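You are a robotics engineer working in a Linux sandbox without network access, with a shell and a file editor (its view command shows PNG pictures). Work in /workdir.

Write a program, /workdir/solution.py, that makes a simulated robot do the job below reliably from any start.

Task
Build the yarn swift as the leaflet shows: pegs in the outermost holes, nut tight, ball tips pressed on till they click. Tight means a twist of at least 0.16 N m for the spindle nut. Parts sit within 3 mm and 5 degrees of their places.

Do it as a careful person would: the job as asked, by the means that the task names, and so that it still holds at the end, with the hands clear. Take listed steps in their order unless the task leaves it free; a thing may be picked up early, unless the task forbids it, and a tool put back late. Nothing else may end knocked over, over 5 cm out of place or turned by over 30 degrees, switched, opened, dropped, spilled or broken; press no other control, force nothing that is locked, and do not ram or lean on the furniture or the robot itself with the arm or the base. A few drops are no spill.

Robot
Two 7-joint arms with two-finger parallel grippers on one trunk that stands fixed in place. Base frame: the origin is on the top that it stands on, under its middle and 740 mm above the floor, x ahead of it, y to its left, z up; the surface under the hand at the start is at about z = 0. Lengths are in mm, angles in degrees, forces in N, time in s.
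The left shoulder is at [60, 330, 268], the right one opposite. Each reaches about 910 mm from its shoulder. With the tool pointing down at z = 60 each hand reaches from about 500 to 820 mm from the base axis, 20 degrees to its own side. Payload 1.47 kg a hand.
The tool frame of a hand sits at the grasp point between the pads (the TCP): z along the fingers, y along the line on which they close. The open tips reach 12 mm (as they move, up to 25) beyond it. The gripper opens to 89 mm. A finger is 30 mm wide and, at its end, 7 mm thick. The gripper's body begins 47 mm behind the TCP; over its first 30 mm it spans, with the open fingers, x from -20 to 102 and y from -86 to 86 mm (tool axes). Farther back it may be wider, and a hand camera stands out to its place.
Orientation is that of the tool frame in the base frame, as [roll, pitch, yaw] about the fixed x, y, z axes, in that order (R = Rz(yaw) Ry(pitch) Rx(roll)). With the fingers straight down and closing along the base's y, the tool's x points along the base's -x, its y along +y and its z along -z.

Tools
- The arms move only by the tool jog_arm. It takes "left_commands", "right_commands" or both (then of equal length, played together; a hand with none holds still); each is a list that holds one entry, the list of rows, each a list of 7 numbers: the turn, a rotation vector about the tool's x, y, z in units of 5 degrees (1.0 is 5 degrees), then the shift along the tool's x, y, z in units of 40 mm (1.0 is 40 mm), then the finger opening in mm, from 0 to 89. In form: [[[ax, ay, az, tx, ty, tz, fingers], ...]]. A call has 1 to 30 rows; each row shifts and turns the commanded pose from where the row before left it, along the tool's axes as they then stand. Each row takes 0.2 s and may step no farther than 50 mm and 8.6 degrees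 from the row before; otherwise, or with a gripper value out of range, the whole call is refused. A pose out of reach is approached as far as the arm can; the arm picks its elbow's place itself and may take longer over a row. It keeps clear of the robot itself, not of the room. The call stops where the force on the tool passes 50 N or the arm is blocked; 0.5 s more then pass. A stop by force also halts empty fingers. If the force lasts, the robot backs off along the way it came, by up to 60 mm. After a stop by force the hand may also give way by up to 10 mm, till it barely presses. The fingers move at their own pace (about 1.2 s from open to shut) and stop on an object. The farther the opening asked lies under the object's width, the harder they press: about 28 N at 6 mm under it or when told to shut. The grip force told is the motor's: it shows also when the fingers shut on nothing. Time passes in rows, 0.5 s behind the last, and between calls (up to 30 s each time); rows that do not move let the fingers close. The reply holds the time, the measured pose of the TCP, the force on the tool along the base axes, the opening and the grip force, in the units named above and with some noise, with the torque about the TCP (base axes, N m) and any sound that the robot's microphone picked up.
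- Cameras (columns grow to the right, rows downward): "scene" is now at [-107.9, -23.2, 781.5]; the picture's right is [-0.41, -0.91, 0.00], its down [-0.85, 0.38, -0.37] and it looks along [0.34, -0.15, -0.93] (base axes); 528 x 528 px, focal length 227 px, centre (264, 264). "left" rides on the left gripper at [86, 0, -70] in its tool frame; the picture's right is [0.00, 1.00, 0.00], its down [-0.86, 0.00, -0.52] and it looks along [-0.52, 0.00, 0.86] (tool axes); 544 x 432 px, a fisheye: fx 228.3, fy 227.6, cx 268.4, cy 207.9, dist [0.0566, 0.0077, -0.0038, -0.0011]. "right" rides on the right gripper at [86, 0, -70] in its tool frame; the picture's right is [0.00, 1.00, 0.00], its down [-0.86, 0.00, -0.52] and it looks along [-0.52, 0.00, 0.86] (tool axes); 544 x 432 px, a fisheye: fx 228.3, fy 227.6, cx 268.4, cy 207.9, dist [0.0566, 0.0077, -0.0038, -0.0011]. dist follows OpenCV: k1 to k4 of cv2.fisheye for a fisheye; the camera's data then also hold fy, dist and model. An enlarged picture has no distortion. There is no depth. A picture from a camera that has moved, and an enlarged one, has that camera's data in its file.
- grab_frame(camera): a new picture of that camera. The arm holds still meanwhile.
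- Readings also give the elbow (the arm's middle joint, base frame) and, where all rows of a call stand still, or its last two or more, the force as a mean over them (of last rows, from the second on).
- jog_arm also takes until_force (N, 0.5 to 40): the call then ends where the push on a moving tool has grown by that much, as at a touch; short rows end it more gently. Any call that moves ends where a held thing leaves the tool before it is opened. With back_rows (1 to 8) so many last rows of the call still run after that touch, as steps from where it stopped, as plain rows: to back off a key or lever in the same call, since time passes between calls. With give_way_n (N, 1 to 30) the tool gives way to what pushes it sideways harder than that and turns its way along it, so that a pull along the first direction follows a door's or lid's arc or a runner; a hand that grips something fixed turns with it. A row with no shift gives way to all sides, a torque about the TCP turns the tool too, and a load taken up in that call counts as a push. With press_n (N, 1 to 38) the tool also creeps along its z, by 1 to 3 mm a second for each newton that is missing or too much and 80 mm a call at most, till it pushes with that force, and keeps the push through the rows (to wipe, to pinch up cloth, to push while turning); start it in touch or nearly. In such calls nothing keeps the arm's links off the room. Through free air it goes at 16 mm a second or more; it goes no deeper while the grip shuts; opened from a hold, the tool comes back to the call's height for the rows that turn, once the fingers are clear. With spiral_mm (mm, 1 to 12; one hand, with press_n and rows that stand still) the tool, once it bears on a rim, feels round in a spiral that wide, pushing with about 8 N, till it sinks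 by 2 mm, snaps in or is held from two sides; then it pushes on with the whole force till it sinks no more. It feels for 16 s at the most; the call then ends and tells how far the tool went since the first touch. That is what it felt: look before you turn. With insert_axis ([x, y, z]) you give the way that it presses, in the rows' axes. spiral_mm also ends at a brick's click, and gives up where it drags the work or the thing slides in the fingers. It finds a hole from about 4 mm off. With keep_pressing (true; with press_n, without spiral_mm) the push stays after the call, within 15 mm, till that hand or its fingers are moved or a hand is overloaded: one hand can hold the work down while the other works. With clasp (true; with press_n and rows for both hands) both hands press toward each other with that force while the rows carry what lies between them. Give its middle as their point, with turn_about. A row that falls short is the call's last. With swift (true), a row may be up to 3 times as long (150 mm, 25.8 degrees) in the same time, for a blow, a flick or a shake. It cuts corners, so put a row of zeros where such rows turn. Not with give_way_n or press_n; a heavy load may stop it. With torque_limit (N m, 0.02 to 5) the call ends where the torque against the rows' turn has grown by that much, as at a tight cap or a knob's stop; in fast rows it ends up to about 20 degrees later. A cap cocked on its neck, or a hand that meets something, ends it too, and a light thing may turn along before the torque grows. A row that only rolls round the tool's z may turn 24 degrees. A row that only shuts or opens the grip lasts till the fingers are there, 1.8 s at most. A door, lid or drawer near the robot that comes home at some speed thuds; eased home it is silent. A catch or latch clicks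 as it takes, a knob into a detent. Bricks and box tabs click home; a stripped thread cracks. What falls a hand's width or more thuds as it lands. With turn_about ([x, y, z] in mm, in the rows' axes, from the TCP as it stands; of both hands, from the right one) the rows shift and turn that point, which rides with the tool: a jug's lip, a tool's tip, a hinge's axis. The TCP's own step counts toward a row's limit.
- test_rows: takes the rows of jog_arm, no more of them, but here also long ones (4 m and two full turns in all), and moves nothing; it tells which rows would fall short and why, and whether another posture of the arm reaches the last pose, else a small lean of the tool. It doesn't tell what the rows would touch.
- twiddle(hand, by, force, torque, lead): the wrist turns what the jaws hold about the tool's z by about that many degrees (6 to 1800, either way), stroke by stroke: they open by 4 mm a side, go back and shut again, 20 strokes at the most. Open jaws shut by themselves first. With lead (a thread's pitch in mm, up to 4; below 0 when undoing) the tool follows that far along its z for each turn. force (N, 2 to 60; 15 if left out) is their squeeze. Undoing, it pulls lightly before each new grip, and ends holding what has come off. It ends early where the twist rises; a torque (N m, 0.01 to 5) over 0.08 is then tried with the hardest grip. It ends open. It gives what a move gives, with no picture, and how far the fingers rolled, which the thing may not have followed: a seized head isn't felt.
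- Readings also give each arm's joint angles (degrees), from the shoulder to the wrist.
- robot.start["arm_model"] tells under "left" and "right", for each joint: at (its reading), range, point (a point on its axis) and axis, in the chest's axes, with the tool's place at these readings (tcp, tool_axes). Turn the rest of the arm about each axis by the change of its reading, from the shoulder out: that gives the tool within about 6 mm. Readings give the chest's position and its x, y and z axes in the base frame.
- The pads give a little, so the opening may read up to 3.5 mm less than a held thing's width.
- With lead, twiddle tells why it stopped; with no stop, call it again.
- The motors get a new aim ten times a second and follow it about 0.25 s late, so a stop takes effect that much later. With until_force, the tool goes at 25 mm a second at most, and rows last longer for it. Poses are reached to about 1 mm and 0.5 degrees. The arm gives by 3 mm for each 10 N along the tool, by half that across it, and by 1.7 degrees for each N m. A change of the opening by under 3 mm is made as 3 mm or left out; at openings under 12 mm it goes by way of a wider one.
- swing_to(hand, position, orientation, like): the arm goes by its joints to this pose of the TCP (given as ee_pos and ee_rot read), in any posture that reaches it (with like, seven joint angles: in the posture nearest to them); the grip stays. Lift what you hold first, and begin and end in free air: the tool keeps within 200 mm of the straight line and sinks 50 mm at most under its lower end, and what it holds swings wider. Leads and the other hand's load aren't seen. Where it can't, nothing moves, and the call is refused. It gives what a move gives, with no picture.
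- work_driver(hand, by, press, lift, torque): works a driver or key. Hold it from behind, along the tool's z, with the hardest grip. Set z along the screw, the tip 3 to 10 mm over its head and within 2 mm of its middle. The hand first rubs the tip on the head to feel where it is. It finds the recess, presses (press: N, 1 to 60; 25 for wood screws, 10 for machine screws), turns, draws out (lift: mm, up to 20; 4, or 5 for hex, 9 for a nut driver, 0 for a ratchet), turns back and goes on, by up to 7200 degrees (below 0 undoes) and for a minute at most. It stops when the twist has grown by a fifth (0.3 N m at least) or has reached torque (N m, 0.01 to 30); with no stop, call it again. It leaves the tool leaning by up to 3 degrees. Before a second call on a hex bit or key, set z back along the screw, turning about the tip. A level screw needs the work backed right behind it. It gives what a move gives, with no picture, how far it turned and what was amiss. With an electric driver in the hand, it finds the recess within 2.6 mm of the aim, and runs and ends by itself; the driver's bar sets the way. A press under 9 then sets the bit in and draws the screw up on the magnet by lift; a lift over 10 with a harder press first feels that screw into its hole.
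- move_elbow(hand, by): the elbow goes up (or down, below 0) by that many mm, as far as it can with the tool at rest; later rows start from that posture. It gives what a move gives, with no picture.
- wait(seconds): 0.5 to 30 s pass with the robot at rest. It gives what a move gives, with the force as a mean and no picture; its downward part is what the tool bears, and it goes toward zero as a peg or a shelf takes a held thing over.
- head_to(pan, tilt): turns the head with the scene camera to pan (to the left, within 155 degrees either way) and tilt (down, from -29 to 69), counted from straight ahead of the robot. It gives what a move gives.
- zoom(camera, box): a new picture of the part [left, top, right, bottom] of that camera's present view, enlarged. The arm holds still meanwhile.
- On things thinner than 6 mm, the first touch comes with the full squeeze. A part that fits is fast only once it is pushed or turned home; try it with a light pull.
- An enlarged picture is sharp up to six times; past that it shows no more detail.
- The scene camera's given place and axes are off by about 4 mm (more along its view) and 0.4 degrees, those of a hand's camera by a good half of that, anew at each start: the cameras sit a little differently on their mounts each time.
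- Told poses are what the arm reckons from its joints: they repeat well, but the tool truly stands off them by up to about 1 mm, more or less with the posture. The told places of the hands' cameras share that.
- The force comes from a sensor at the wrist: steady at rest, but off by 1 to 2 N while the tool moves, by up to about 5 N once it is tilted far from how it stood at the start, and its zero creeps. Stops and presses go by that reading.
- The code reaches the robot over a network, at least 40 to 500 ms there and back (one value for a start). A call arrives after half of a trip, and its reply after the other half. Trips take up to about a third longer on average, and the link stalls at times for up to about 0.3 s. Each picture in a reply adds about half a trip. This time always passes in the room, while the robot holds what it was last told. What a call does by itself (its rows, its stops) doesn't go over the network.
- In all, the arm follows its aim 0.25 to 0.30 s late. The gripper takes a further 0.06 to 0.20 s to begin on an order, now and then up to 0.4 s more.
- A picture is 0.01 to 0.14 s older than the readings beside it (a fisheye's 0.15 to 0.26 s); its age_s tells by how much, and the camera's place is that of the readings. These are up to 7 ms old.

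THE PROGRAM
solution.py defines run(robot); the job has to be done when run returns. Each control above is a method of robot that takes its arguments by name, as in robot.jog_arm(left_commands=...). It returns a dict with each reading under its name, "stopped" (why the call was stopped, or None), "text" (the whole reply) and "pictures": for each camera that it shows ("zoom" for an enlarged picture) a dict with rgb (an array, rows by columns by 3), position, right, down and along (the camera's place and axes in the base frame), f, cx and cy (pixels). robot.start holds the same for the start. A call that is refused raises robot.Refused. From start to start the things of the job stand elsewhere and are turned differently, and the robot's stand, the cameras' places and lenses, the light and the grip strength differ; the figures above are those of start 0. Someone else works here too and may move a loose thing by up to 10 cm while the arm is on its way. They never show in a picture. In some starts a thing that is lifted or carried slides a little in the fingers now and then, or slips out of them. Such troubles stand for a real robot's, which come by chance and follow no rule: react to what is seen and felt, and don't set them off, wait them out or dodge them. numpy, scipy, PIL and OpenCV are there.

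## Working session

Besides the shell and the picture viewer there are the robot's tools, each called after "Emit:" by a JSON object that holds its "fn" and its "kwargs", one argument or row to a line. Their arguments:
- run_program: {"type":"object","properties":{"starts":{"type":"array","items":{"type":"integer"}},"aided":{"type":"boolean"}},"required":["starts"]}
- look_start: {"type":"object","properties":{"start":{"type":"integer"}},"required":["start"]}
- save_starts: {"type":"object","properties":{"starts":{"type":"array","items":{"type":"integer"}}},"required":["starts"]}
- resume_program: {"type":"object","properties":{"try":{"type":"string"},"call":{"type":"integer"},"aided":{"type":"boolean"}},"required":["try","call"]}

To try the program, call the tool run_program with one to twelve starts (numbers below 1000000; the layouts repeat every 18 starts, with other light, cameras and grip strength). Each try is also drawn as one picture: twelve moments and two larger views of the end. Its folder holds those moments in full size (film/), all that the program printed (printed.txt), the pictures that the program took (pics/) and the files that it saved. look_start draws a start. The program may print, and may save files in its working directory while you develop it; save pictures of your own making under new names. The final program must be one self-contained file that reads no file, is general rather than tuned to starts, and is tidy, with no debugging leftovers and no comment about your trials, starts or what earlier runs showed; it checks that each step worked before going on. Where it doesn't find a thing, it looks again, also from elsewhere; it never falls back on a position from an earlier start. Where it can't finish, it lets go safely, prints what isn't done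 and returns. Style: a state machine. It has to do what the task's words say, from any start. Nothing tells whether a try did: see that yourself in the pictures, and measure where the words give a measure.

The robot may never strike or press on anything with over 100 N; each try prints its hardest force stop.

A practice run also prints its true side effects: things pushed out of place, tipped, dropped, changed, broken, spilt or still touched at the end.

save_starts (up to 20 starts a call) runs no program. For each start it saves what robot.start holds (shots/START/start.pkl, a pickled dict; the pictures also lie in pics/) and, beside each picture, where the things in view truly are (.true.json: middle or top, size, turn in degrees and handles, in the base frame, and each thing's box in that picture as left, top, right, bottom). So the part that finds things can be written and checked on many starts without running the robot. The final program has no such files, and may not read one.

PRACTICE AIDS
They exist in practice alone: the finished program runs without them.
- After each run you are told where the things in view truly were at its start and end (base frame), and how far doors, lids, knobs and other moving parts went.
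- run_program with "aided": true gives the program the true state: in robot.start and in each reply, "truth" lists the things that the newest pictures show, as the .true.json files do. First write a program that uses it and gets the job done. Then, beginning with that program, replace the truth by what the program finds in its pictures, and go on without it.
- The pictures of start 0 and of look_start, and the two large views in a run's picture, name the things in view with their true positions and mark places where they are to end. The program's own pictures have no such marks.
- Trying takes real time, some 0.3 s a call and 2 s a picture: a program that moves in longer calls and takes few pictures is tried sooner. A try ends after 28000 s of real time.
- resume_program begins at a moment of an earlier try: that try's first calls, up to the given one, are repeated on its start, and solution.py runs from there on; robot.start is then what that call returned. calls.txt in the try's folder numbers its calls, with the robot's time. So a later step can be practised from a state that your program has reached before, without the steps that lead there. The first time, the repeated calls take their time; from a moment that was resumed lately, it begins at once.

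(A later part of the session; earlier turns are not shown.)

```bash
cd /workdir && sed -n 1,260p src/60_job.py
```

```text
# ---------------------------------------------------------------- the job

TABLE_LENGTH = 1400.
SURVEY_BOX, SURVEY_LEVEL = [130, 0, 410, 245], 430.
# Sets of places to look down from: x, and the distances from the table's right edge.
VIEWS = ((310, (260, 710, 1160)), (250, (170, 520, 870, 1220)), (380, (330, 620, 910, 1200)))
ARM_END = [Block(-60, 20, 33.6, -18, 0), Bore(0, 0, 5.15)]
PEG_END = [Drum(80, 7, PEG_SHOULDER, 7, 'top'), *STUD]
SEEN, FAINT = .45, .3
NUT_PITCH, NUT_TWIST = 1.25, .23
# A push fit: the heights over its seat at which a part meets its mate, gets tight and stays on by
# itself, and the steps of force that the fingers' hold bears.
PushFit = namedtuple('PushFit', 'meets tight stays forces')
PUSH_FITS = {'peg': PushFit(PEG_STEM, 12, 11, (7, 10, 12)), 'ball': PushFit(PEG_TOP - PEG_SHOULDER, 9.5, 8.5, (3.5, 4.5))}
TRIES = 7


class Job:
    """The state machine. Each state is a method that returns the next one."""

    def __init__(self, robot):
        readings = {key: value for key, value in robot.start.items() if key != 'pictures'}
        self.hands = [Hand(robot, name, readings) for name in ('left', 'right')]
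        self.room = Room(self.hands, table_sides([Picture(robot.start['pictures']['scene'])]))
        self.built, self.parked = [], set()
        self.worker = self.site = self.part = self.move = self.target = None
        self.hand, self.free_level = self.hands[0], 0.
        self.aside = self.offered = self.home = False
        self.surveys = self.troubles = 0

    @property
    def step(self):
        return STEPS[len(self.built)]

    # -- moving

    def park(self, hand):
        if hand.name in self.parked:
            return
        foot = hand.chain.shoulder * [1, 1, 0]
        for azimuth in np.sign(foot[1]) * np.array([60, 30, 0]):
            pose = downward(foot + flat(azimuth) * 250 + UP * 560, azimuth)
            if self.room.clearance(hand, hand.chain.inverse(pose)[0], self.room.walls(), gripper_balls(89))[0] > 25:
                break
        self.room.travel(hand, pose)
        self.parked.add(hand.name)

    def park_others(self, hand):
        for other in self.hands:
            if other is not hand:
                self.park(other)

    def send(self, hand, pose):
        """Brings a hand to a pose in free air, with the other one out of the way."""
        self.park_others(hand)
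        self.parked.discard(hand.name)
        self.hand, self.free_level = hand, 0.
        self.room.travel(hand, pose)
        self.free_level = pose[2, 3]

    def aim_at(self, target):
        self.move = self.move._replace(put=target @ inv(self.target) @ self.move.put)
        self.target = target

    def seat_pose(self):
        """The tool's pose with the held part in its place."""
        return self.move.put @ inv(self.move.hold) @ inv(self.hand.load_pose)

    def close_on(self, part):
        self.hand.set_fingers(0)
        if abs(self.hand.width + 1.5 - GRIPS[part.name].width) > 3.5:
            raise Trouble(f'the fingers did not close on the {part.name}')

    def let_go(self):
        """Opens the fingers and rises to where the camera sees the part."""
        hand, part = self.hand, self.part
        if hand.load:
            part.pose = upright(place_of(self.target), yaw_of(hand.pose @ hand.load_pose))
        hand.set_fingers(GRIPS[part.name].width + 12)
        hand.load = None
        top = self.target[2, 3] + part.kind.top
        hand.move(raised(hand.aim, max(top, SPINDLE_TOP) + 50 - hand.pose[2, 3]), 15)

    def touch_down(self, goal, step=1., force=3.):
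        """Lowers the hand till it touches. Tells how far over the goal that was, or None."""
        hand = self.hand
        stopped = hand.glide(raised(hand.aim, goal[2, 3] - 4 - hand.pose[2, 3]), step, until_force=force)
        return hand.pose[2, 3] - goal[2, 3] if stopped else None

    def enter(self, rim, depth):
        """Leads the held part in by depth from the tool pose at which it meets the spindle."""
        hand, self.offered = self.hand, True
        hand.home_in(raised(rim, 4))
        if self.touch_down(raised(rim, 4 - depth), 1., 8) is not None:
            hand.jog([hand.aim] * 2, press_n=8, spiral_mm=5, insert_axis=(-UP @ hand.aim[:3, :3]).tolist())
        if hand.pose[2, 3] > rim[2, 3] - depth + 2 or not hand.holding:
            raise Trouble(f'the {self.part.name} did not go over the spindle')

    def start_push(self, seat, rim, free):
        """Leads the hand from over the rim to the height at which the fit gets tight, and takes up the cross's play."""
        self.hand.home_in(raised(seat, rim + 3))
        self.hand.move(raised(self.hand.aim, free - rim - 3), 1)
        return Push(self.hand, place_of(self.built[LOWER_ARM].pose), seat, free)

    # -- measuring

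    def measure(self, part):
        """Measures a part that lies under the hand. A bar may turn out to be its twin."""
        kind = part.kind
        middle = place_of(part.pose) + UP * (50 if part.name == 'base' else kind.top / 2)
        picture = self.hand.look(middle, 70 if kind.length else max(kind.width, kind.top * .8) / 2 + 20)

        def fitted(name):
            return fit([picture], KINDS[name].solids + SPINDLE * (name == 'base'), part.pose,
                       (8, 8, 3, 0, 0, 3) if kind.length else (8, 8, 0, 0, 0, 0), (15, 15, 0))

        name = part.name
        if kind.length:
            notched, plain = TWINS[kind.patch]
            mouth = [Notch(kind.width / 2 + 1.8, kind.width, kind.top)]
            name = notched if shows(picture, mouth, fitted(notched).pose) > .5 else plain
        found = fitted(name)
        centre = SPINDLE if name == 'base' else KINDS[name].solids[-1:]
        if found.support < SEEN or kind.length and shows(picture, centre, found.pose) < SEEN:
            raise Trouble(f'the {part.name} is not where it was seen')
        if name != part.name:
            twin, = self.room.named(name)
            if twin.fitted:
                raise Trouble(f'the {part.name} is not recognised')
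            twin.name, part.name = part.name, name
        shift = place_of(found.pose - part.pose) * [1, 1, 0]
        part.pose = frame(place_of(part.pose), found.pose[:3, :3])
        for moved in self.room.racked() + self.room.named('rack') if name == 'peg' else [part]:
            moved.pose = shifted(moved.pose, shift)

    def measure_load(self, carried):
        """Measures where the fingers have taken their part or, once it was carried, how far it has slid in them."""
        hand = self.hand
        part, pose = hand.load, hand.pose @ hand.load_pose
        kind, long = part.kind, part.kind.length or part.name == 'peg'
        reach = 45 if kind.length else max(kind.width, kind.top * .7) / 2 + 22
        pictures = [hand.look(carry(pose, UP * kind.top * .6), reach)]
        if kind.length:
            pictures.append(hand.look(carry(pose, (kind.length / 4 + 40, 0, kind.top)), 60))
        if carried:
            found = fit(pictures, kind.solids, pose, (0, .4, 3, .3, 2, .3) if long else (0, .4, 3, 0, 0, 0), (0, 0, 9),
                        carry(inv(hand.load_pose), UP * 15))
        else:
            found = fit(pictures, kind.solids, pose, (3, .4, 0, 0, 0, 0), (5, 0, 0))
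        if kind.length:
            found = fit(pictures[:1], kind.solids[-1:], found.pose, (2, 1, 0, 0, 0, 0), (2, 0, 0))
        if found.support < SEEN:
            raise Trouble(f'the {part.name} is not in the fingers as it was taken')
        hand.load_pose = inv(hand.pose) @ found.pose

    def measure_seat(self):
        """Measures the spindle, hole or stud that the present part goes onto."""
        step, carrier = self.step, self.built[self.step.on]
        if step.name == 'peg':
            pose, solids, height = carrier.pose @ step.place, ARM_END, 0
        elif step.name == 'ball':
            pose, solids, height = carrier.pose, PEG_END, PEG_TOP - 5
        else:
            pose, solids, height = self.built[0].pose, SPINDLE, SPINDLE_TOP - 4
        found = fit([self.hand.look(place_of(pose) + UP * height, 26)], solids, pose,
                    (5, 5, 0, 0, 0, 2 * (step.name == 'peg')), (11, 11, 0))
        if found.support < SEEN:
            raise Trouble(f'the place for the {step.name} is not where it was')
        shift = place_of(found.pose - pose)
        target = shifted(carrier.pose @ step.place, shift)
        if step.name in ('peg', 'ball'):
            hub = place_of(self.built[LOWER_ARM].pose)
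            self.turn_cross(wrap(heading_of(place_of(found.pose) - hub) - heading_of(place_of(pose) - hub)))
        else:
            self.shift_swift(shift)
        self.aim_at(target)

    def shift_swift(self, by):
        for part in self.built:
            part.pose = shifted(part.pose, by)

    def turn_cross(self, by):
        hub = place_of(self.built[LOWER_ARM].pose)
        for part in self.built[LOWER_ARM:]:
            part.pose = upright(hub, by) @ frame(-hub) @ part.pose

    # -- states

    def survey(self):
        """Looks down on the whole table."""
        right, pictures = self.room.table_sides[0], []
        x, ys = VIEWS[self.surveys % len(VIEWS)]
        self.surveys += 1
        for y in right + np.array(ys):
            self.send(min(self.hands, key=lambda h: abs(h.chain.shoulder[1] - y)), downward((x, y, SURVEY_LEVEL), 0))
            pictures.append(self.hand.zoom(SURVEY_BOX))
        right = min(right, table_sides(pictures)[0])
        self.room.table_sides = right, right + TABLE_LENGTH
        self.room.take_stock(pictures)
        if self.room.missing():
            raise Trouble(f'the {self.room.missing()[0].name} was not found')
        if self.worker is None:
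            leaflet, = self.room.named('leaflet')
            near, far = sorted(self.room.named('base', 'foot'), key=lambda p: norm(place_of(p.pose - leaflet.pose)))
            near.name, far.name = 'base', 'foot'
        return self.choose if self.built else self.plan_site

    def search(self):
        """Looks down on the place where a part went missing."""
        last = self.room.missing()[0].misses
        if last:
            right, left = self.room.table_sides
            y = np.clip(last[-1][1, 3], right + 200, left - 200)
            self.send(min(self.hands, key=lambda h: abs(h.chain.shoulder[1] - y)), downward((310, y, SURVEY_LEVEL), 0))
            self.room.take_stock([self.hand.zoom(SURVEY_BOX)])
        return self.survey if self.room.missing() else self.choose if self.built else self.plan_site

    def plan_site(self):
        """Picks the hand that builds, and a place for the base that leaves room for every step."""
        base, = self.room.named('base')
        self.worker = min(self.hands, key=lambda h: norm(h.chain.shoulder - place_of(base.pose)))
        self.park_others(self.worker)
        most = 0
        for site in islice(rank_sites(self.room, self.worker), 8):
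            steps = rehearse(self.room, self.worker, site)
            if steps > most:
                self.site, most = site, steps
            if most == len(STEPS):
                break
        if not most:
            raise Trouble('there is no room to build the swift')
        return self.choose

    def choose(self):
        """Picks a part for the next step, and the way to take it; if need be it is first set down elsewhere."""
        if len(self.built) == len(STEPS):
            return self.finish
        step, self.part = self.step, None
        self.offered = self.home = False
        self.target = self.site if step.on is None else self.built[step.on].pose @ step.place
        spare = [part for part in self.room.named(step.name) if not part.fitted]
        self.park_others(self.worker)
        for self.room.leeway in (0., 12.):
            found = best_move(self.room, self.worker, spare, self.target)
            self.aside = found is None
            if found:
                self.part, self.move = found
                return self.approach
            self.park(self.worker)
            found = best_relay(self.room, self.worker, spare, self.target)
            if found:
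                self.part, self.move, self.target = found
                return self.approach
        raise Trouble(f'the {step.name} cannot be brought to its place')

    def approach(self):
        hand, part = self.move.hand, self.part
        self.send(hand, raised(self.move.pick, HOVER))
```

```bash
cd /workdir && sed -n 261,505p src/60_job.py; cat dev/trailer.py; cat dev/build.py; cat dev/lg.sh dev/pushes.sh
```

```text
        hand.set_fingers(GRIPS[part.name].width + FINGER_PLAY)
        name, before = part.name, part.pose
        self.measure(part)
        if part.name != name:
            return self.plan_site if name == 'base' else self.choose
        self.move = self.move._replace(pick=part.pose @ inv(before) @ self.move.pick)
        return self.pick

    def pick(self):
        hand, part, pick = self.hand, self.part, self.move.pick
        hand.move(raised(pick, 45))
        hand.move(raised(pick, 10), 6, until_force=8)
        hand.home_in(raised(pick, 4), .6)
        hand.move(raised(hand.aim, pick[2, 3] - hand.pose[2, 3]), 2)
        self.close_on(part)
        miss = place_of(inv(hand.pose) @ pick) * [1, 0, 1]
        hand.load, hand.load_pose = part, frame(miss) @ inv(self.move.hold)
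        if not self.aside and part.name != 'base':
            self.measure_load(carried=False)
        hand.move(raised(hand.aim, 24), 4)
        hand.move(raised(hand.aim, HOVER - 24), 12)
        return self.bring

    def bring(self):
        part = self.part
        if not self.aside and self.built:
            self.aim_at(self.built[self.step.on].pose @ self.step.place)
        self.send(self.hand, raised(self.move.put, rise_over(part.name, self.target)))
        if not self.hand.holding:
            raise Trouble(f'the {part.name} has left the fingers')
        if self.aside or part.name == 'base':
            return self.set_down
        self.measure_load(carried=True)
        if not part.kind.length:
            self.measure_seat()
        return self.push_in if part.name in PUSH_FITS else self.start_nut if part.name == 'nut' else self.thread_on

    def set_down(self):
        seat = self.seat_pose()
        self.hand.move(raised(seat, 24))
        self.touch_down(raised(seat, 10), 4, 5)
        self.touch_down(seat)
        self.let_go()
        return self.choose if self.aside else self.calibrate

    def thread_on(self):
        """Slides a part down the spindle."""
        hand, seat = self.hand, self.seat_pose()
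        rim = raised(seat, SPINDLE_TOP - self.target[2, 3])
        if self.part.name in ('foot', 'upper arm'):
            rim = raised(rim, -self.part.kind.top / 2)
        self.enter(rim, 6)
        for _ in range(4):
            if hand.pose[2, 3] > seat[2, 3] + 8:
                self.touch_down(raised(seat, 9), 2.5, 6)
            over = self.touch_down(seat, 1.2, 4)
            if over is None or over < 2.5:
                return self.check
        raise Trouble(f'the {self.part.name} did not go down to its place')

    def start_nut(self):
        self.enter(raised(self.seat_pose(), SPINDLE_TOP - self.target[2, 3]), 6)
        self.touch_down(raised(self.hand.aim, -6), .6, 3)
        self.hand.load, self.part.pose = None, self.target
        return self.screw_down

    def screw_down(self):
        hand = self.hand
        for _ in range(6):
            stopped = hand.call('twiddle', hand=hand.name, by=1800, force=15, torque=.07, lead=NUT_PITCH)['stopped']
            hand.aim, hand.opening = hand.pose, hand.width
            if stopped and hand.pose[2, 3] < self.move.put[2, 3] + 3:
                return self.tighten
        raise Trouble('the nut does not run down')

    def tighten(self):
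        """Turns the nut by small steps till the wrist feels the twist."""
        hand = self.hand
        hand.move(downward(place_of(self.move.put), yaw_of(hand.pose)), 2)
        rest = hand.reading('ft_torque')[2]
        self.close_on(self.part)
        for _ in range(20):
            hand.jog([hand.aim @ upright((0, 0, 0), turn) for turn in (1.5, 3)])
            if hand.reading('ft_torque')[2] - rest > NUT_TWIST:
                self.home = True
                return self.check
        raise Trouble('the nut does not get tight')

    def push_in(self):
        """Pushes a peg into its hole or a ball onto its stud, as hard as the fingers hold it."""
        meets, tight, stays, forces = PUSH_FITS[self.part.name]
        self.offered, self.hand.clicked = True, False
        push = self.start_push(self.seat_pose(), meets, tight)
        for force in forces:
            push.press(force, 0)
            if push.height > stays:
                push.rock(1.2)
        push.press(forces[-1], 0)
        push.ease_off()
        if push.height > stays:
            raise Trouble(f'the {self.part.name} has caught on an edge')
        return self.press_home

    def press_home(self):
        """Presses a peg or a ball the rest of its way with the shut fingertips."""
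        hand, part = self.hand, self.part
        self.home = hand.clicked
        if self.home:
            return self.check
        self.let_go()
        hand.set_fingers(0)
        seat = downward(place_of(self.target) + UP * (part.kind.top + SHUT_TIP), yaw_of(hand.pose))
        push = self.start_push(seat, 9, 6 if part.name == 'ball' else 2)
        for force in (18, 26, 34):
            push.press(force, -6)
            self.home = hand.clicked or push.force >= force and push.height < 1.2 and part.name == 'peg'
            if self.home:
                break
            push.rock(1.5)
        push.ease_off()
        hand.move(raised(hand.aim, 30), 10)
        if not self.home:
            raise Trouble(f'the {part.name} does not go home')
        return self.check

    def calibrate(self):
        """Measures the base from several sides, which also corrects the place of the hand's camera."""
        hand, base = self.hand, self.part
        hand.set_fingers(70)
        azimuth = heading_of(place_of(base.pose) - hand.chain.shoulder)
        tip, pictures = place_of(base.pose) + UP * SPINDLE_TOP, []
        for turn, back, height in ((-110, 0, 55), (0, 0, 55), (110, 0, 55), (70, 70, 45)):
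            self.send(hand, downward(tip + UP * height - flat(azimuth + turn) * back, azimuth + turn))
            pictures.append(hand.look(tip - UP * 50, 50))
        hand.mount, pose = fit_mount(pictures, base.kind.solids + SPINDLE, base.pose)
        base.pose = upright(place_of(pose) * [1, 1, 0], yaw_of(pose))
        return self.tick_off

    def check(self):
        """Looks whether the part sits in its place, if need be from a second side."""
        hand, part = self.hand, self.part
        kind = part.kind
        self.let_go()
        solids, height = (PEG_END, PEG_TOP - 5) if part.name == 'peg' else (kind.solids, kind.top)
        for turn in (0, -math.copysign(35, hand.joints[6])):
            if turn:
                hand.move(hand.aim @ upright((0, 0, 0), turn))
            picture = hand.look(place_of(part.pose) + UP * height, 60 if kind.length else 40)
            found = fit([picture], solids, part.pose, (3, 3, 0, 0, 0, 3 * bool(kind.length)), (10, 10, 0))
            if found.support > FAINT:
                break
        else:
            self.offered = False
            raise Trouble(f'the {part.name} is not in its place')
        if not self.home and part.name in PUSH_FITS:
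            return self.press_home
        if not self.home and part.name == 'nut':
            return self.find_nut
        part.pose = found.pose if part.name == 'peg' else frame(place_of(part.pose), found.pose[:3, :3])
        return self.tick_off

    def find_nut(self):
        """Brings the open fingers round a nut that sits loose on the spindle."""
        hand, nut = self.hand, self.part
        found = fit([hand.look(place_of(nut.pose) + UP * nut.kind.top, 40)], nut.kind.solids,
                    raised(nut.pose, 6), (.5, .5, 5, 0, 0, 0), (1, 1, 8))
        if found.support < FAINT:
            raise Trouble('the nut is not seen on the spindle')
        hand.move(raised(self.move.put, 50))
        hand.move(raised(self.move.put, max(found.pose[2, 3] - nut.pose[2, 3], 0)), 4, until_force=8)
        return self.screw_down

    def tick_off(self):
        self.part.fitted, self.offered, self.troubles = True, False, 0
        self.built.append(self.part)
        return self.measure_cross if self.part.name == 'nut' else self.choose

    def measure_cross(self):
        """Measures how the cross is turned."""
        hand, upper = self.worker, self.built[UPPER_ARM]
        if not hand.load:
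            hand.set_fingers(70)
        azimuth = heading_of(place_of(upper.pose) - hand.chain.shoulder)
        heading = azimuth + wrap(yaw_of(upper.pose) - azimuth, 180)
        self.send(hand, downward(place_of(upper.pose) + UP * (170 if hand.load else 130), heading))
        picture = hand.look(place_of(upper.pose) + flat(heading) * 70, 200)
        solids = upper.kind.solids[:-1]
        found = fit([picture], solids, best_turn(picture, solids, upper.pose, 44), (1, 1, 0, 0, 0, 2), (0, 0, 0))
        self.turn_cross(wrap(yaw_of(found.pose) - yaw_of(upper.pose)))
        return self.bring if hand.load else self.choose

    def recover(self):
        """Gets the hand into free air. It tries again with what it still holds, or looks for the part."""
        hand, part = self.hand, self.part
        if not hand.holding and hand.opening < 20:
            hand.load = None
            hand.set_fingers(max(hand.width, GRIPS[part.name].width) + FINGER_PLAY if part else 60)
        hand.glide(raised(hand.aim, max(self.free_level - hand.pose[2, 3], 15)), 6)
        if hand.holding:
            self.offered = False
            if self.troubles % 2 == 0 and part.name != 'peg':
                self.move, self.target, self.aside = self.move._replace(put=self.move.pick), part.pose, True
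            return self.measure_cross if part.name in PUSH_FITS and not self.aside else self.bring
        hand.load = None
        if self.offered:
            part.pose = self.move.put @ inv(self.move.hold)
            return self.check
        self.part = None
        if part and not part.fitted:
            (self.room.named('rack')[0] if part.name == 'peg' else part).lose()
        return self.search if self.room.missing() else self.choose if self.built else self.survey

    def give_up(self):
        """Sets down what the hand holds, and tells what is left."""
        hand = self.hand
        print('Not done:', ', '.join(step.name for step in STEPS[len(self.built):]) or 'clearing the hands')
        with suppress(Trouble):
            hand.glide(raised(hand.aim, max(self.free_level - hand.pose[2, 3], 15)), 6)
            if hand.holding:
                self.send(hand, raised(self.move.pick, HOVER))
                self.touch_down(self.move.pick, 3, 5)
        with suppress(Trouble):
            hand.load = None
            hand.set_fingers(hand.width + FINGER_PLAY)
            hand.glide(raised(hand.aim, HOVER), 10)
            self.park(hand)

    def finish(self):
        for hand in self.hands:
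            self.park(hand)
        print('The yarn swift is built.')

    def run(self, state):
        while state:
            try:
                state = state()
            except Trouble as trouble:
                print(trouble)
                self.troubles += 1
                state = self.recover if self.troubles < TRIES else self.give_up


def run(robot):
    job = Job(robot)
    job.run(job.survey)


# ======== development wrapper
import builtins, pickle, io, base64, zlib, time, traceback, os
np.set_printoptions(precision=1, suppress=True, linewidth=200)
_log = open('log.txt', 'w')
def log(*a): builtins.print(*a, file=_log, flush=True)
def print(*a): log('PRINT', *a); builtins.print(*a)
_G = globals(); _N = {'calls': 0, 'fits': 0, 'sheet': []}
class _Proxy:
    def __init__(s, r): s._r = r; s.start = r.start; s.Refused = r.Refused
    def __getattr__(s, name):
        def f(**k):
            _N['calls'] += 1
            h = k.get('hand') or k.get('camera') or ('left' if 'left_commands' in k else 'right')
            try: o = getattr(s._r, name)(**k)
            except s.Refused as e: log(' ', _N['calls'], name, 'REFUSED', e); raise
            if name in ('zoom', 'grab_frame'): return o
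            ex = {a: b for a, b in k.items() if 'commands' not in a and a not in ('hand', 'position', 'orientation', 'like')}
            g = lambda w: np.array(o[h + '_' + w])
            txt = [l for l in o['text'].split('\n') if l.strip() and not l.startswith(('left_', 'right_', 'chest', 'head pan', 'time_s', 'right joints', 'left joints'))]
            log(' ', _N['calls'], '%.0fs' % o['time_s'], name[:5], h[0], len(k[h + '_commands'][0]) if name == 'jog_arm' else '', ex or '', g('ee_pos'), g('ee_rot'), 'F', g('contact_force'), 'T', (g('ft_torque') * 100).round().astype(int), 'w', g('width'), g('finger_force'), *[t[:22] if 'changed by as much' in t else t for t in txt])
            return o
        return f
class _P(pickle.Pickler):
    def persistent_id(s, o):
        if isinstance(o, _Proxy): return 'robot'
        if isinstance(o, type) and _G.get(o.__name__) is o: return o.__name__
class _U(pickle.Unpickler):
    def persistent_load(s, i): return s.robot if i == 'robot' else _G[i]
def _draw(p, solids, pose, text):
    im = p.rgb.astype(np.uint8)[..., ::-1].copy()
    for u in Trace(p, solids, pose).pixels: cv2.circle(im, tuple(int(v * 16) for v in u), 24, (0, 255, 0), -1, cv2.LINE_AA, 4)
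    cv2.putText(im, text, (4, 28), 0, .9, (0, 255, 255), 2); return im
_fit = fit
def fit(pictures, solids, guess, spread, search, *k):
    r = _fit(pictures, solids, guess, spread, search, *k); _N['fits'] += 1
    who = traceback.extract_stack()[-2].name
    if who.startswith('<'): who = traceback.extract_stack()[-3].name
    log('  fit', _N['fits'], who, 'sup %.2f' % r.support, 'n', len(r.traces[0].points), 'at', place_of(r.pose), 'd', place_of(inv(guess) @ r.pose), turn_between(guess, r.pose))
    cv2.imwrite('fit_%03d.jpg' % _N['fits'], _draw(pictures[0], solids, r.pose, '%d %s %.2f' % (_N['fits'], who, r.support)))
    _FITS.append((_N['fits'], _N['calls'], [(p.told, p.pose, p.gripper) for p in pictures], guess, r.pose, spread, search, [(type(x).__name__, tuple(x)) for x in solids])); pickle.dump(_FITS, open('fits.pkl', 'wb'))
    return r
_FITS = []
_shows = shows
def shows(*a):
    r = _shows(*a); log('  shows %.2f' % r); return r
_fit_mount = fit_mount
def fit_mount(*a):
    m, p = _fit_mount(*a); log('  mount', place_of(m), (turn_between(np.eye(4), m) * 10), 'body', place_of(p), yaw_of(p)); return m, p
_follow = Push.follow
def _f(s, poses):
    _follow(s, poses); log('     push F %.1f h %.1f' % (s.force, s.height), np.array(s.drift), 'rock' if traceback.extract_stack()[-2].name == 'rock' else '')
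Push.follow = _f
def _wrap(name):
    f = getattr(Job, name)
    def g(self):
        if not _N.get('depth'):
            b = io.BytesIO(); _P(b).dump((self, name)); open('state_%04d.pkl' % _N['calls'], 'wb').write(b.getvalue())
        log('STATE', name, 'call', _N['calls'], 'built', len(self.built), self.part.name if self.part else '')
        try: return f(self)
        except Trouble as t: log('TROUBLE', t); raise
    g.__name__ = name; setattr(Job, name, g)
import inspect, re
for _n in _STATES: _wrap(_n)
_run = run
def run(robot):
    r = _Proxy(robot)
    try:
        if _RESUME:
            u = _U(io.BytesIO(zlib.decompress(base64.b64decode(_RESUME[1])))); u.robot = r; job, name = u.load(); _N['calls'] = _RESUME[0]
            if 'experiment' in _G: return experiment(job, name)
            if hasattr(job, 'run'): return job.run(getattr(job, name))
            state = getattr(job, name)
            while state: state = state()
        else: _run(r)
    except Exception:
        log(traceback.format_exc()); builtins.print(traceback.format_exc()[-400:])
import sys,glob,re,base64,zlib
# build.py final | dev [rundir call [experiment.py]]
src=''.join(open(f).read() for f in sorted(glob.glob('/workdir/src/*.py')))
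if sys.argv[1]!='final':
    states=re.findall(r'    def (\w+)\(self\):',src[src.index('# -- states'):])
    states=[s for s in states if s not in('seat_pose','let_go')]
    res=None
    if len(sys.argv)>2:
        c=int(sys.argv[3]); res=(c,base64.b64encode(zlib.compress(open(glob.glob(f'/workdir/runs/{sys.argv[2]}*/state_{c:04d}.pkl')[0],'rb').read())).decode())
    src+=f'\n_STATES={states}\n_RESUME={res!r}\n'+open('/workdir/dev/trailer.py').read()
    if len(sys.argv)>4: src+=open(sys.argv[4]).read()
compile(src,'solution.py','exec'); open('/workdir/solution.py','w').write(src)
#!/bin/bash
# lg.sh run [from-pattern]
sed 's/  */ /g; s/\[ /[/g; s/ \]/]/g; s/until_force/uf/; s/jog_a/j/' /workdir/runs/$1/log.txt | grep -v "^ File\|^ ~\|^ state\|^ try\|^ else\|^ raise\|^Traceback\|^ while" | cut -c1-${2:-220}
#!/bin/bash
# one line for each push
awk '/^STATE (push_in|press_home)/{printf "\n%s c%s b%s %s:",$2,$4,$6,$7} /push F/{printf " %s/%s%s",$3,$5,($NF=="rock"?"r":"")} /heard:/{printf " <%s>",$NF} /^TROUBLE/{printf " !!"} /fit .*measure_(load|seat)/&&/sup/{last=$0}' /workdir/runs/$1/log.txt; echo
```

```bash
cd /workdir && ls runs | tail -15; dev/lg.sh 033_start31 200 | awk '/STATE choose call 30|STATE approach call 30|STATE approach call 29/{f=1} f' | head -120
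```

```text
029_start3
030_start2
031_start10
033_start19
033_start20
033_start21
033_start22
033_start23
033_start24
033_start28
033_start29
033_start30
033_start31
033_start34
033_start35
STATE choose call 300 built 8 nut
STATE approach call 300 built 8 peg
 301 649s swing l [294.7 -41.9 161.8] [-179.8 0. -21.8] F [0.1 0.3 -0.1] T [-7 2 0] w 70.3 0.1
 302 651s j l 2 [294.7 -42.2 162.] [-179.9 -0.2 -21.8] F [0.1 0.4 0.1] T [-5 1 -1] w 28.1 0.1
 fit 58 fitted sup 0.75 n 226 at [293. -46.3 22.] d [-2.4 -4.1 0.] [0. 0. 0.]
STATE pick call 303 built 8 peg
 304 652s j l 1 [292.8 -46.1 136.1] [-179.9 -0.1 -21.8] F [-0.2 0.3 0.3] T [-5 -3 -1] w 28.1 0.0
 305 654s j l 6 {'uf': 8} [292.8 -46.6 101.9] [-179.9 -0.2 -21.8] F [0.2 0.4 0.4] T [-7 2 0] w 28.1 0.0
 306 655s j l 1 [292.7 -46.6 104.2] [-179.9 -0.2 -21.8] F [0.2 0.2 -0.1] T [-4 2 0] w 28.1 0.0
 307 656s j l 2 [292.6 -46.3 96.2] [-179.9 -0.2 -21.8] F [0.1 0.6 0.2] T [-8 2 -1] w 28.1 0.1
 308 657s j l 3 [292.9 -46.5 91.7] [-179.9 -0.2 -21.8] F [0.4 0.4 0.4] T [-7 6 0] w 28.1 0.1
 309 659s j l 2 [292.9 -46.5 91.8] [-179.9 -0.2 -21.8] F [0.4 0.3 0.4] T [-7 6 0] w 13.9 27.6
 fit 59 measure_load sup 0.67 n 163 at [293.1 -46.4 22.] d [-0.1 -0. 0.] [0. 0. 0.]
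 311 661s j l 6 [292.4 -46.3 116.1] [-179.9 -0.2 -21.8] F [0.4 0.5 -0.1] T [-7 6 0] w 13.9 27.5
 312 663s j l 4 [292.7 -45.8 161.8] [-179.9 -0.1 -21.8] F [0.5 0.6 -0.2] T [-10 8 0] w 13.9 28.1
STATE bring call 312 built 8 peg
 313 665s swing l [353.4 63. 217.9] [179.8 0. -3.9] F [0.3 0.6 -0.5] T [-10 4 -1] w 13.9 28.0
 fit 60 measure_load sup 0.69 n 165 at [352.1 63.1 146.2] d [-1.2 0.2 -1.9] [0.1 1.3 -0.]
 fit 61 measure_seat sup 0.67 n 107 at [353.1 60.3 88.] d [2.3 -1.5 0.] [0. 0. -0.2]
STATE push_in call 315 built 8 peg
 316 667s j l 1 [353. 59.9 188.8] [-180. -1.3 -4.] F [0. 0.7 -0.1] T [-11 -1 -1] w 13.9 27.7
 317 668s j l 2 [352.9 59.7 180.7] [-179.9 -1.3 -4.] F [0.3 0.3 0.] T [-6 5 0] w 13.9 28.0
 318 669s j l 1 [352.4 60.1 188.6] [-180. -1.3 -4.] F [0.2 0.4 0.] T [-7 2 0] w 13.9 27.8
 319 670s j l 2 [352.9 60.2 180.8] [-179.9 -1.3 -4.] F [0.1 0.7 -0.1] T [-10 1 0] w 13.9 27.9
 320 672s j l 9 [352.7 60.2 172.] [-179.9 -1.3 -4.] F [0.4 0.5 0.] T [-7 6 0] w 13.9 28.3
 321 675s j l 10 [356.3 53.4 158.1] [-176.3 0.8 -4.] F [0.1 0.7 0.9] T [-5 4 -1] w 13.9 27.6
 push F 0.9 h 15.8 [-0.3 1.] 
 322 676s j l 2 [357.3 52.3 154.7] [-175.4 1.3 -4.] F [0. 1.1 5.4] T [0 11 0] w 13.9 27.5
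 push F 5.4 h 14.2 [0.5 0.5] 
 323 677s j l 2 [357.9 51.5 153.2] [-174.9 1.5 -4.] F [0. 1.5 7.9] T [-1 8 0] w 13.9 27.9
 push F 7.9 h 13.8 [0.9 -0.] 
 324 680s j l 10 [358.6 50.8 152.6] [-174.9 1.5 -4.] F [-0.2 1.6 8.2] T [3 15 1] w 13.9 28.1
 push F 8.2 h 13.4 [1.6 -0.7] rock
 325 681s j l 2 [357.4 50.9 152.5] [-175.1 1.3 -4.1] F [0.3 0.5 9.1] T [0 3 -2] w 13.9 28.3
 push F 9.1 h 13.5 [0.3 -0.5] 
 326 682s j l 2 [357.8 50.9 151.6] [-175.1 1.3 -4.] F [0.1 0.8 10.5] T [3 8 0] w 13.9 27.7
 push F 10.5 h 13.2 [0.7 -0.3] 
 327 685s j l 10 [358.4 50.3 151.3] [-174.7 1.4 -4.1] F [0.1 0.3 10.6] T [4 8 0] w 13.9 27.9
 push F 10.6 h 13.0 [1.3 -0.9] rock
 328 686s j l 2 [357.5 50.3 150.9] [-174.9 1.2 -4.1] F [0.5 0.2 11.4] T [-5 10 1] w 13.9 28.1
 push F 11.4 h 12.9 [0.3 -0.8] 
 329 687s j l 2 [357.5 50.2 150.3] [-174.9 1.2 -4.1] F [0.1 0.3 12.4] T [3 8 0] w 13.9 27.8
 push F 12.4 h 12.6 [0.3 -0.8] 
 330 689s j l 10 [357.8 50. 150.3] [-174.9 1.5 -4.2] F [0.7 -0.8 12.1] T [-5 -1 0] w 13.9 27.8
 push F 12.1 h 12.6 [0.6 -1.] rock
 331 692s j l 12 [353.4 60.1 172.1] [-179.7 -1.2 -4.] F [0.3 0.7 -0.6] T [-7 5 -1] w 13.9 27.6
TROUBLE the peg has caught on an edge
PRINT the peg has caught on an edge
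STATE recover call 331 built 8 peg
 332 695s j l 8 [353. 60.4 218.3] [179.9 -1.4 -4.1] F [0.1 0.4 -0.2] T [-7 0 -1] w 13.9 28.1
STATE measure_cross call 332 built 8 peg
 333 696s swing l [265.7 243.4 239.8] [179.9 0.3 25.6] F [0.3 0.5 -0.3] T [-8 5 0] w 13.9 28.0
 fit 62 measure_cross sup 0.30 n 327 at [264.5 241.3 70.] d [-1.8 -0.7 0.] [0. 0. -0.2]
STATE bring call 334 built 8 peg
 335 699s swing l [354.9 63.1 218.4] [180. 0. -3.6] F [0.1 0.3 -0.2] T [-6 1 0] w 13.9 27.9
 fit 63 measure_load sup 0.75 n 166 at [352.5 63.7 146.6] d [-1.1 0.2 -0.1] [0. 1.1 -0.]
 fit 64 measure_seat sup 0.68 n 107 at [353.1 60.1 88.] d [2.4 -2.8 0.] [0. 0. -0.4]
STATE push_in call 337 built 8 peg
 338 700s j l 1 [352.9 59.7 189.2] [180. -2.5 -3.5] F [0.4 0.7 -0.4] T [-10 7 0] w 13.9 27.5
 339 701s j l 2 [352.7 60. 181.] [180. -2.5 -3.5] F [0.2 0.3 -0.2] T [-6 3 -1] w 13.9 28.2
 340 704s j l 9 [352.9 59.6 171.4] [180. -2.5 -3.5] F [0.2 0.4 0.1] T [-8 3 0] w 13.9 28.4
 341 706s j l 10 [355.7 53.8 157.5] [-176.2 -0.3 -3.6] F [0.7 0. 1.1] T [-10 5 0] w 13.9 27.5
 push F 1.0 h 15.1 [-0.5 1.8] 
 342 707s j l 2 [357.1 52.4 154.2] [-175.6 0. -3.5] F [-0.7 1.9 4.4] T [6 10 -1] w 13.9 27.3
 push F 4.3 h 13.2 [0.7 0.7] 
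 343 708s j l 2 [356.9 51.2 153.] [-175. 0.2 -3.4] F [-0.4 2.1 6.5] T [13 13 0] w 13.9 28.3
 push F 6.4 h 12.8 [0.4 -0.2] 
 344 710s j l 2 [356.9 51.1 151.9] [-175. 0.2 -3.4] F [-0.7 2.2 8.6] T [12 12 0] w 13.9 28.1
 push F 8.5 h 12.5 [0.3 -0.] 
 345 712s j l 10 [357.4 49.9 151.9] [-175. 0.1 -3.9] F [-0.2 1.3 8.] T [3 7 0] w 13.9 27.7
 push F 7.9 h 12.4 [0.8 -1.3] rock
 346 713s j l 2 [357.6 49.9 151.3] [-175. 0.1 -3.9] F [-0.1 1.2 9.7] T [7 9 0] w 13.9 28.0
 push F 9.6 h 12.5 [0.9 -1.1] 
 347 714s j l 2 [357.4 50.1 150.8] [-175.2 -0.1 -3.9] F [0.1 0.6 11.] T [2 5 0] w 13.9 27.9
 push F 10.9 h 12.4 [0.6 -0.7] 
 348 717s j l 10 [358.3 49.4 150.1] [-174.7 0.3 -3.7] F [0.3 0.3 11.5] T [7 8 0] w 13.9 28.4
 push F 11.4 h 12.0 [1.5 -1.4] rock
 349 718s j l 2 [358. 49.6 150.2] [-174.9 0.1 -3.8] F [0.9 -0.6 10.8] T [-5 5 0] w 13.9 27.8
 push F 10.7 h 11.8 [1.3 -1.3] 
 350 719s j l 2 [358. 49.7 149.8] [-174.9 0.1 -3.8] F [0.8 -0.5 12.1] T [-7 3 0] w 13.9 28.0
 push F 12.0 h 11.9 [1.2 -1.] 
 351 722s j l 10 [357.7 49.8 149.6] [-174.8 0.1 -3.8] F [0.4 0. 12.7] T [-1 3 -1] w 13.9 27.9
 push F 12.6 h 11.9 [0.8 -0.8] rock
 352 725s j l 12 [352.9 59.9 172.3] [-180. -2.5 -3.8] F [0.1 0.4 -0.2] T [-8 0 -1] w 13.9 27.7
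TROUBLE the peg has caught on an edge
PRINT the peg has caught on an edge
STATE recover call 352 built 8 peg
 353 727s j l 8 [352.6 59.9 218.4] [180. -2.4 -3.9] F [0.5 0.6 -0.4] T [-10 7 -2] w 13.9 27.6
STATE measure_cross call 353 built 8 peg
 354 729s swing l [265.3 243.2 240.1] [179.8 0. 25.4] F [0.2 0.3 -0.1] T [-4 3 -1] w 13.9 27.9
 fit 65 measure_cross sup 0.33 n 342 at [264.5 241.7 70.] d [-1.6 -0.3 0.] [0. 0. -0.2]
STATE bring call 355 built 8 peg
 356 731s swing l [354.8 63.9 217.8] [179.8 0.2 -3.7] F [0.2 0.7 -0.3] T [-11 3 -1] w 13.9 28.1
 fit 66 measure_load sup 0.71 n 164 at [351.4 63.9 146.1] d [-0.7 -0.4 0.1] [0. 0.7 -0.]
 fit 67 measure_seat sup 0.68 n 106 at [352.5 60.2 88.] d [2.1 -3.2 0.] [0. 0. -0.6]
STATE push_in call 358 built 8 peg
 359 732s j l 1 [352. 59.8 189.3] [179.7 -3.3 -3.6] F [0.2 0.2 -0.1] T [-5 3 -1] w 13.9 27.9
 360 734s j l 2 [351.6 60.2 181.1] [179.8 -3.2 -3.5] F [0.2 0.5 -0.3] T [-9 4 -2] w 13.9 28.0
 361 736s j l 9 [351.6 60.4 171.7] [179.8 -3.2 -3.5] F [0.2 0.2 0.] T [-5 1 -1] w 13.9 28.0
 362 739s j l 10 [355. 53.8 157.6] [-176.5 -1. -3.6] F [0.2 0.6 0.3] T [-5 7 -1] w 13.9 28.1
 push F 0.3 h 15.0 [-0.4 1.1] 
 363 740s j l 2 [355.6 52.9 154.3] [-175.7 -0.6 -3.6] F [-0.2 0.6 4.4] T [-6 2 -1] w 13.9 27.8
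 push F 4.4 h 13.3 [0. 0.6] 
 364 741s j l 2 [355.8 52. 152.9] [-175.2 -0.3 -3.5] F [-0.5 1.1 6.8] T [10 8 0] w 13.9 27.8
 push F 6.8 h 12.9 [0.1 0.] 
 365 742s j l 2 [356.4 51.6 151.5] [-175.1 -0.3 -3.5] F [-0.9 2.2 9.] T [18 15 1] w 13.9 27.3
 push F 9.0 h 12.4 [0.6 -0.1] 
 366 745s j l 10 [356.9 50.8 151.2] [-174.9 -0.4 -3.9] F [-0.2 1. 9.5] T [5 5 0] w 13.9 27.8
 push F 9.5 h 12.3 [1. -0.8] rock
 367 746s j l 2 [356.5 50.6 150.8] [-174.9 -0.4 -3.9] F [0.1 1. 10.3] T [4 9 0] w 13.9 27.5
 push F 10.3 h 12.2 [0.6 -0.9] 
 368 748s j l 10 [356.7 50.4 150.6] [-174.9 -0.4 -3.9] F [0. 1.2 10.4] T [7 8 -1] w 13.9 28.1
 push F 10.4 h 12.1 [0.8 -1.1] rock
 369 749s j l 2 [356.1 50.6 150.7] [-175.1 -0.6 -4.] F [0.6 0.3 10.5] T [-5 7 -1] w 13.9 27.9
 push F 10.5 h 12.2 [0.2 -0.9] 
 370 750s j l 2 [356.5 50.9 150.3] [-175.2 -0.6 -3.9] F [0.2 0.2 11.5] T [2 6 -1] w 13.9 28.2
 push F 11.5 h 12.2 [0.5 -0.5] 
 371 752s j l 2 [356.3 50.5 149.4] [-175.1 -0.6 -4.] F [-0.2 0.6 13.7] T [7 19 3] w 13.9 27.6
 push F 13.7 h 12.1 [0.2 -0.6] 
 372 754s j l 10 [356.8 49.9 149.1] [-174.5 -0.5 -4.] F [0.9 0.2 13.9] T [-3 13 1] w 13.9 27.4
```

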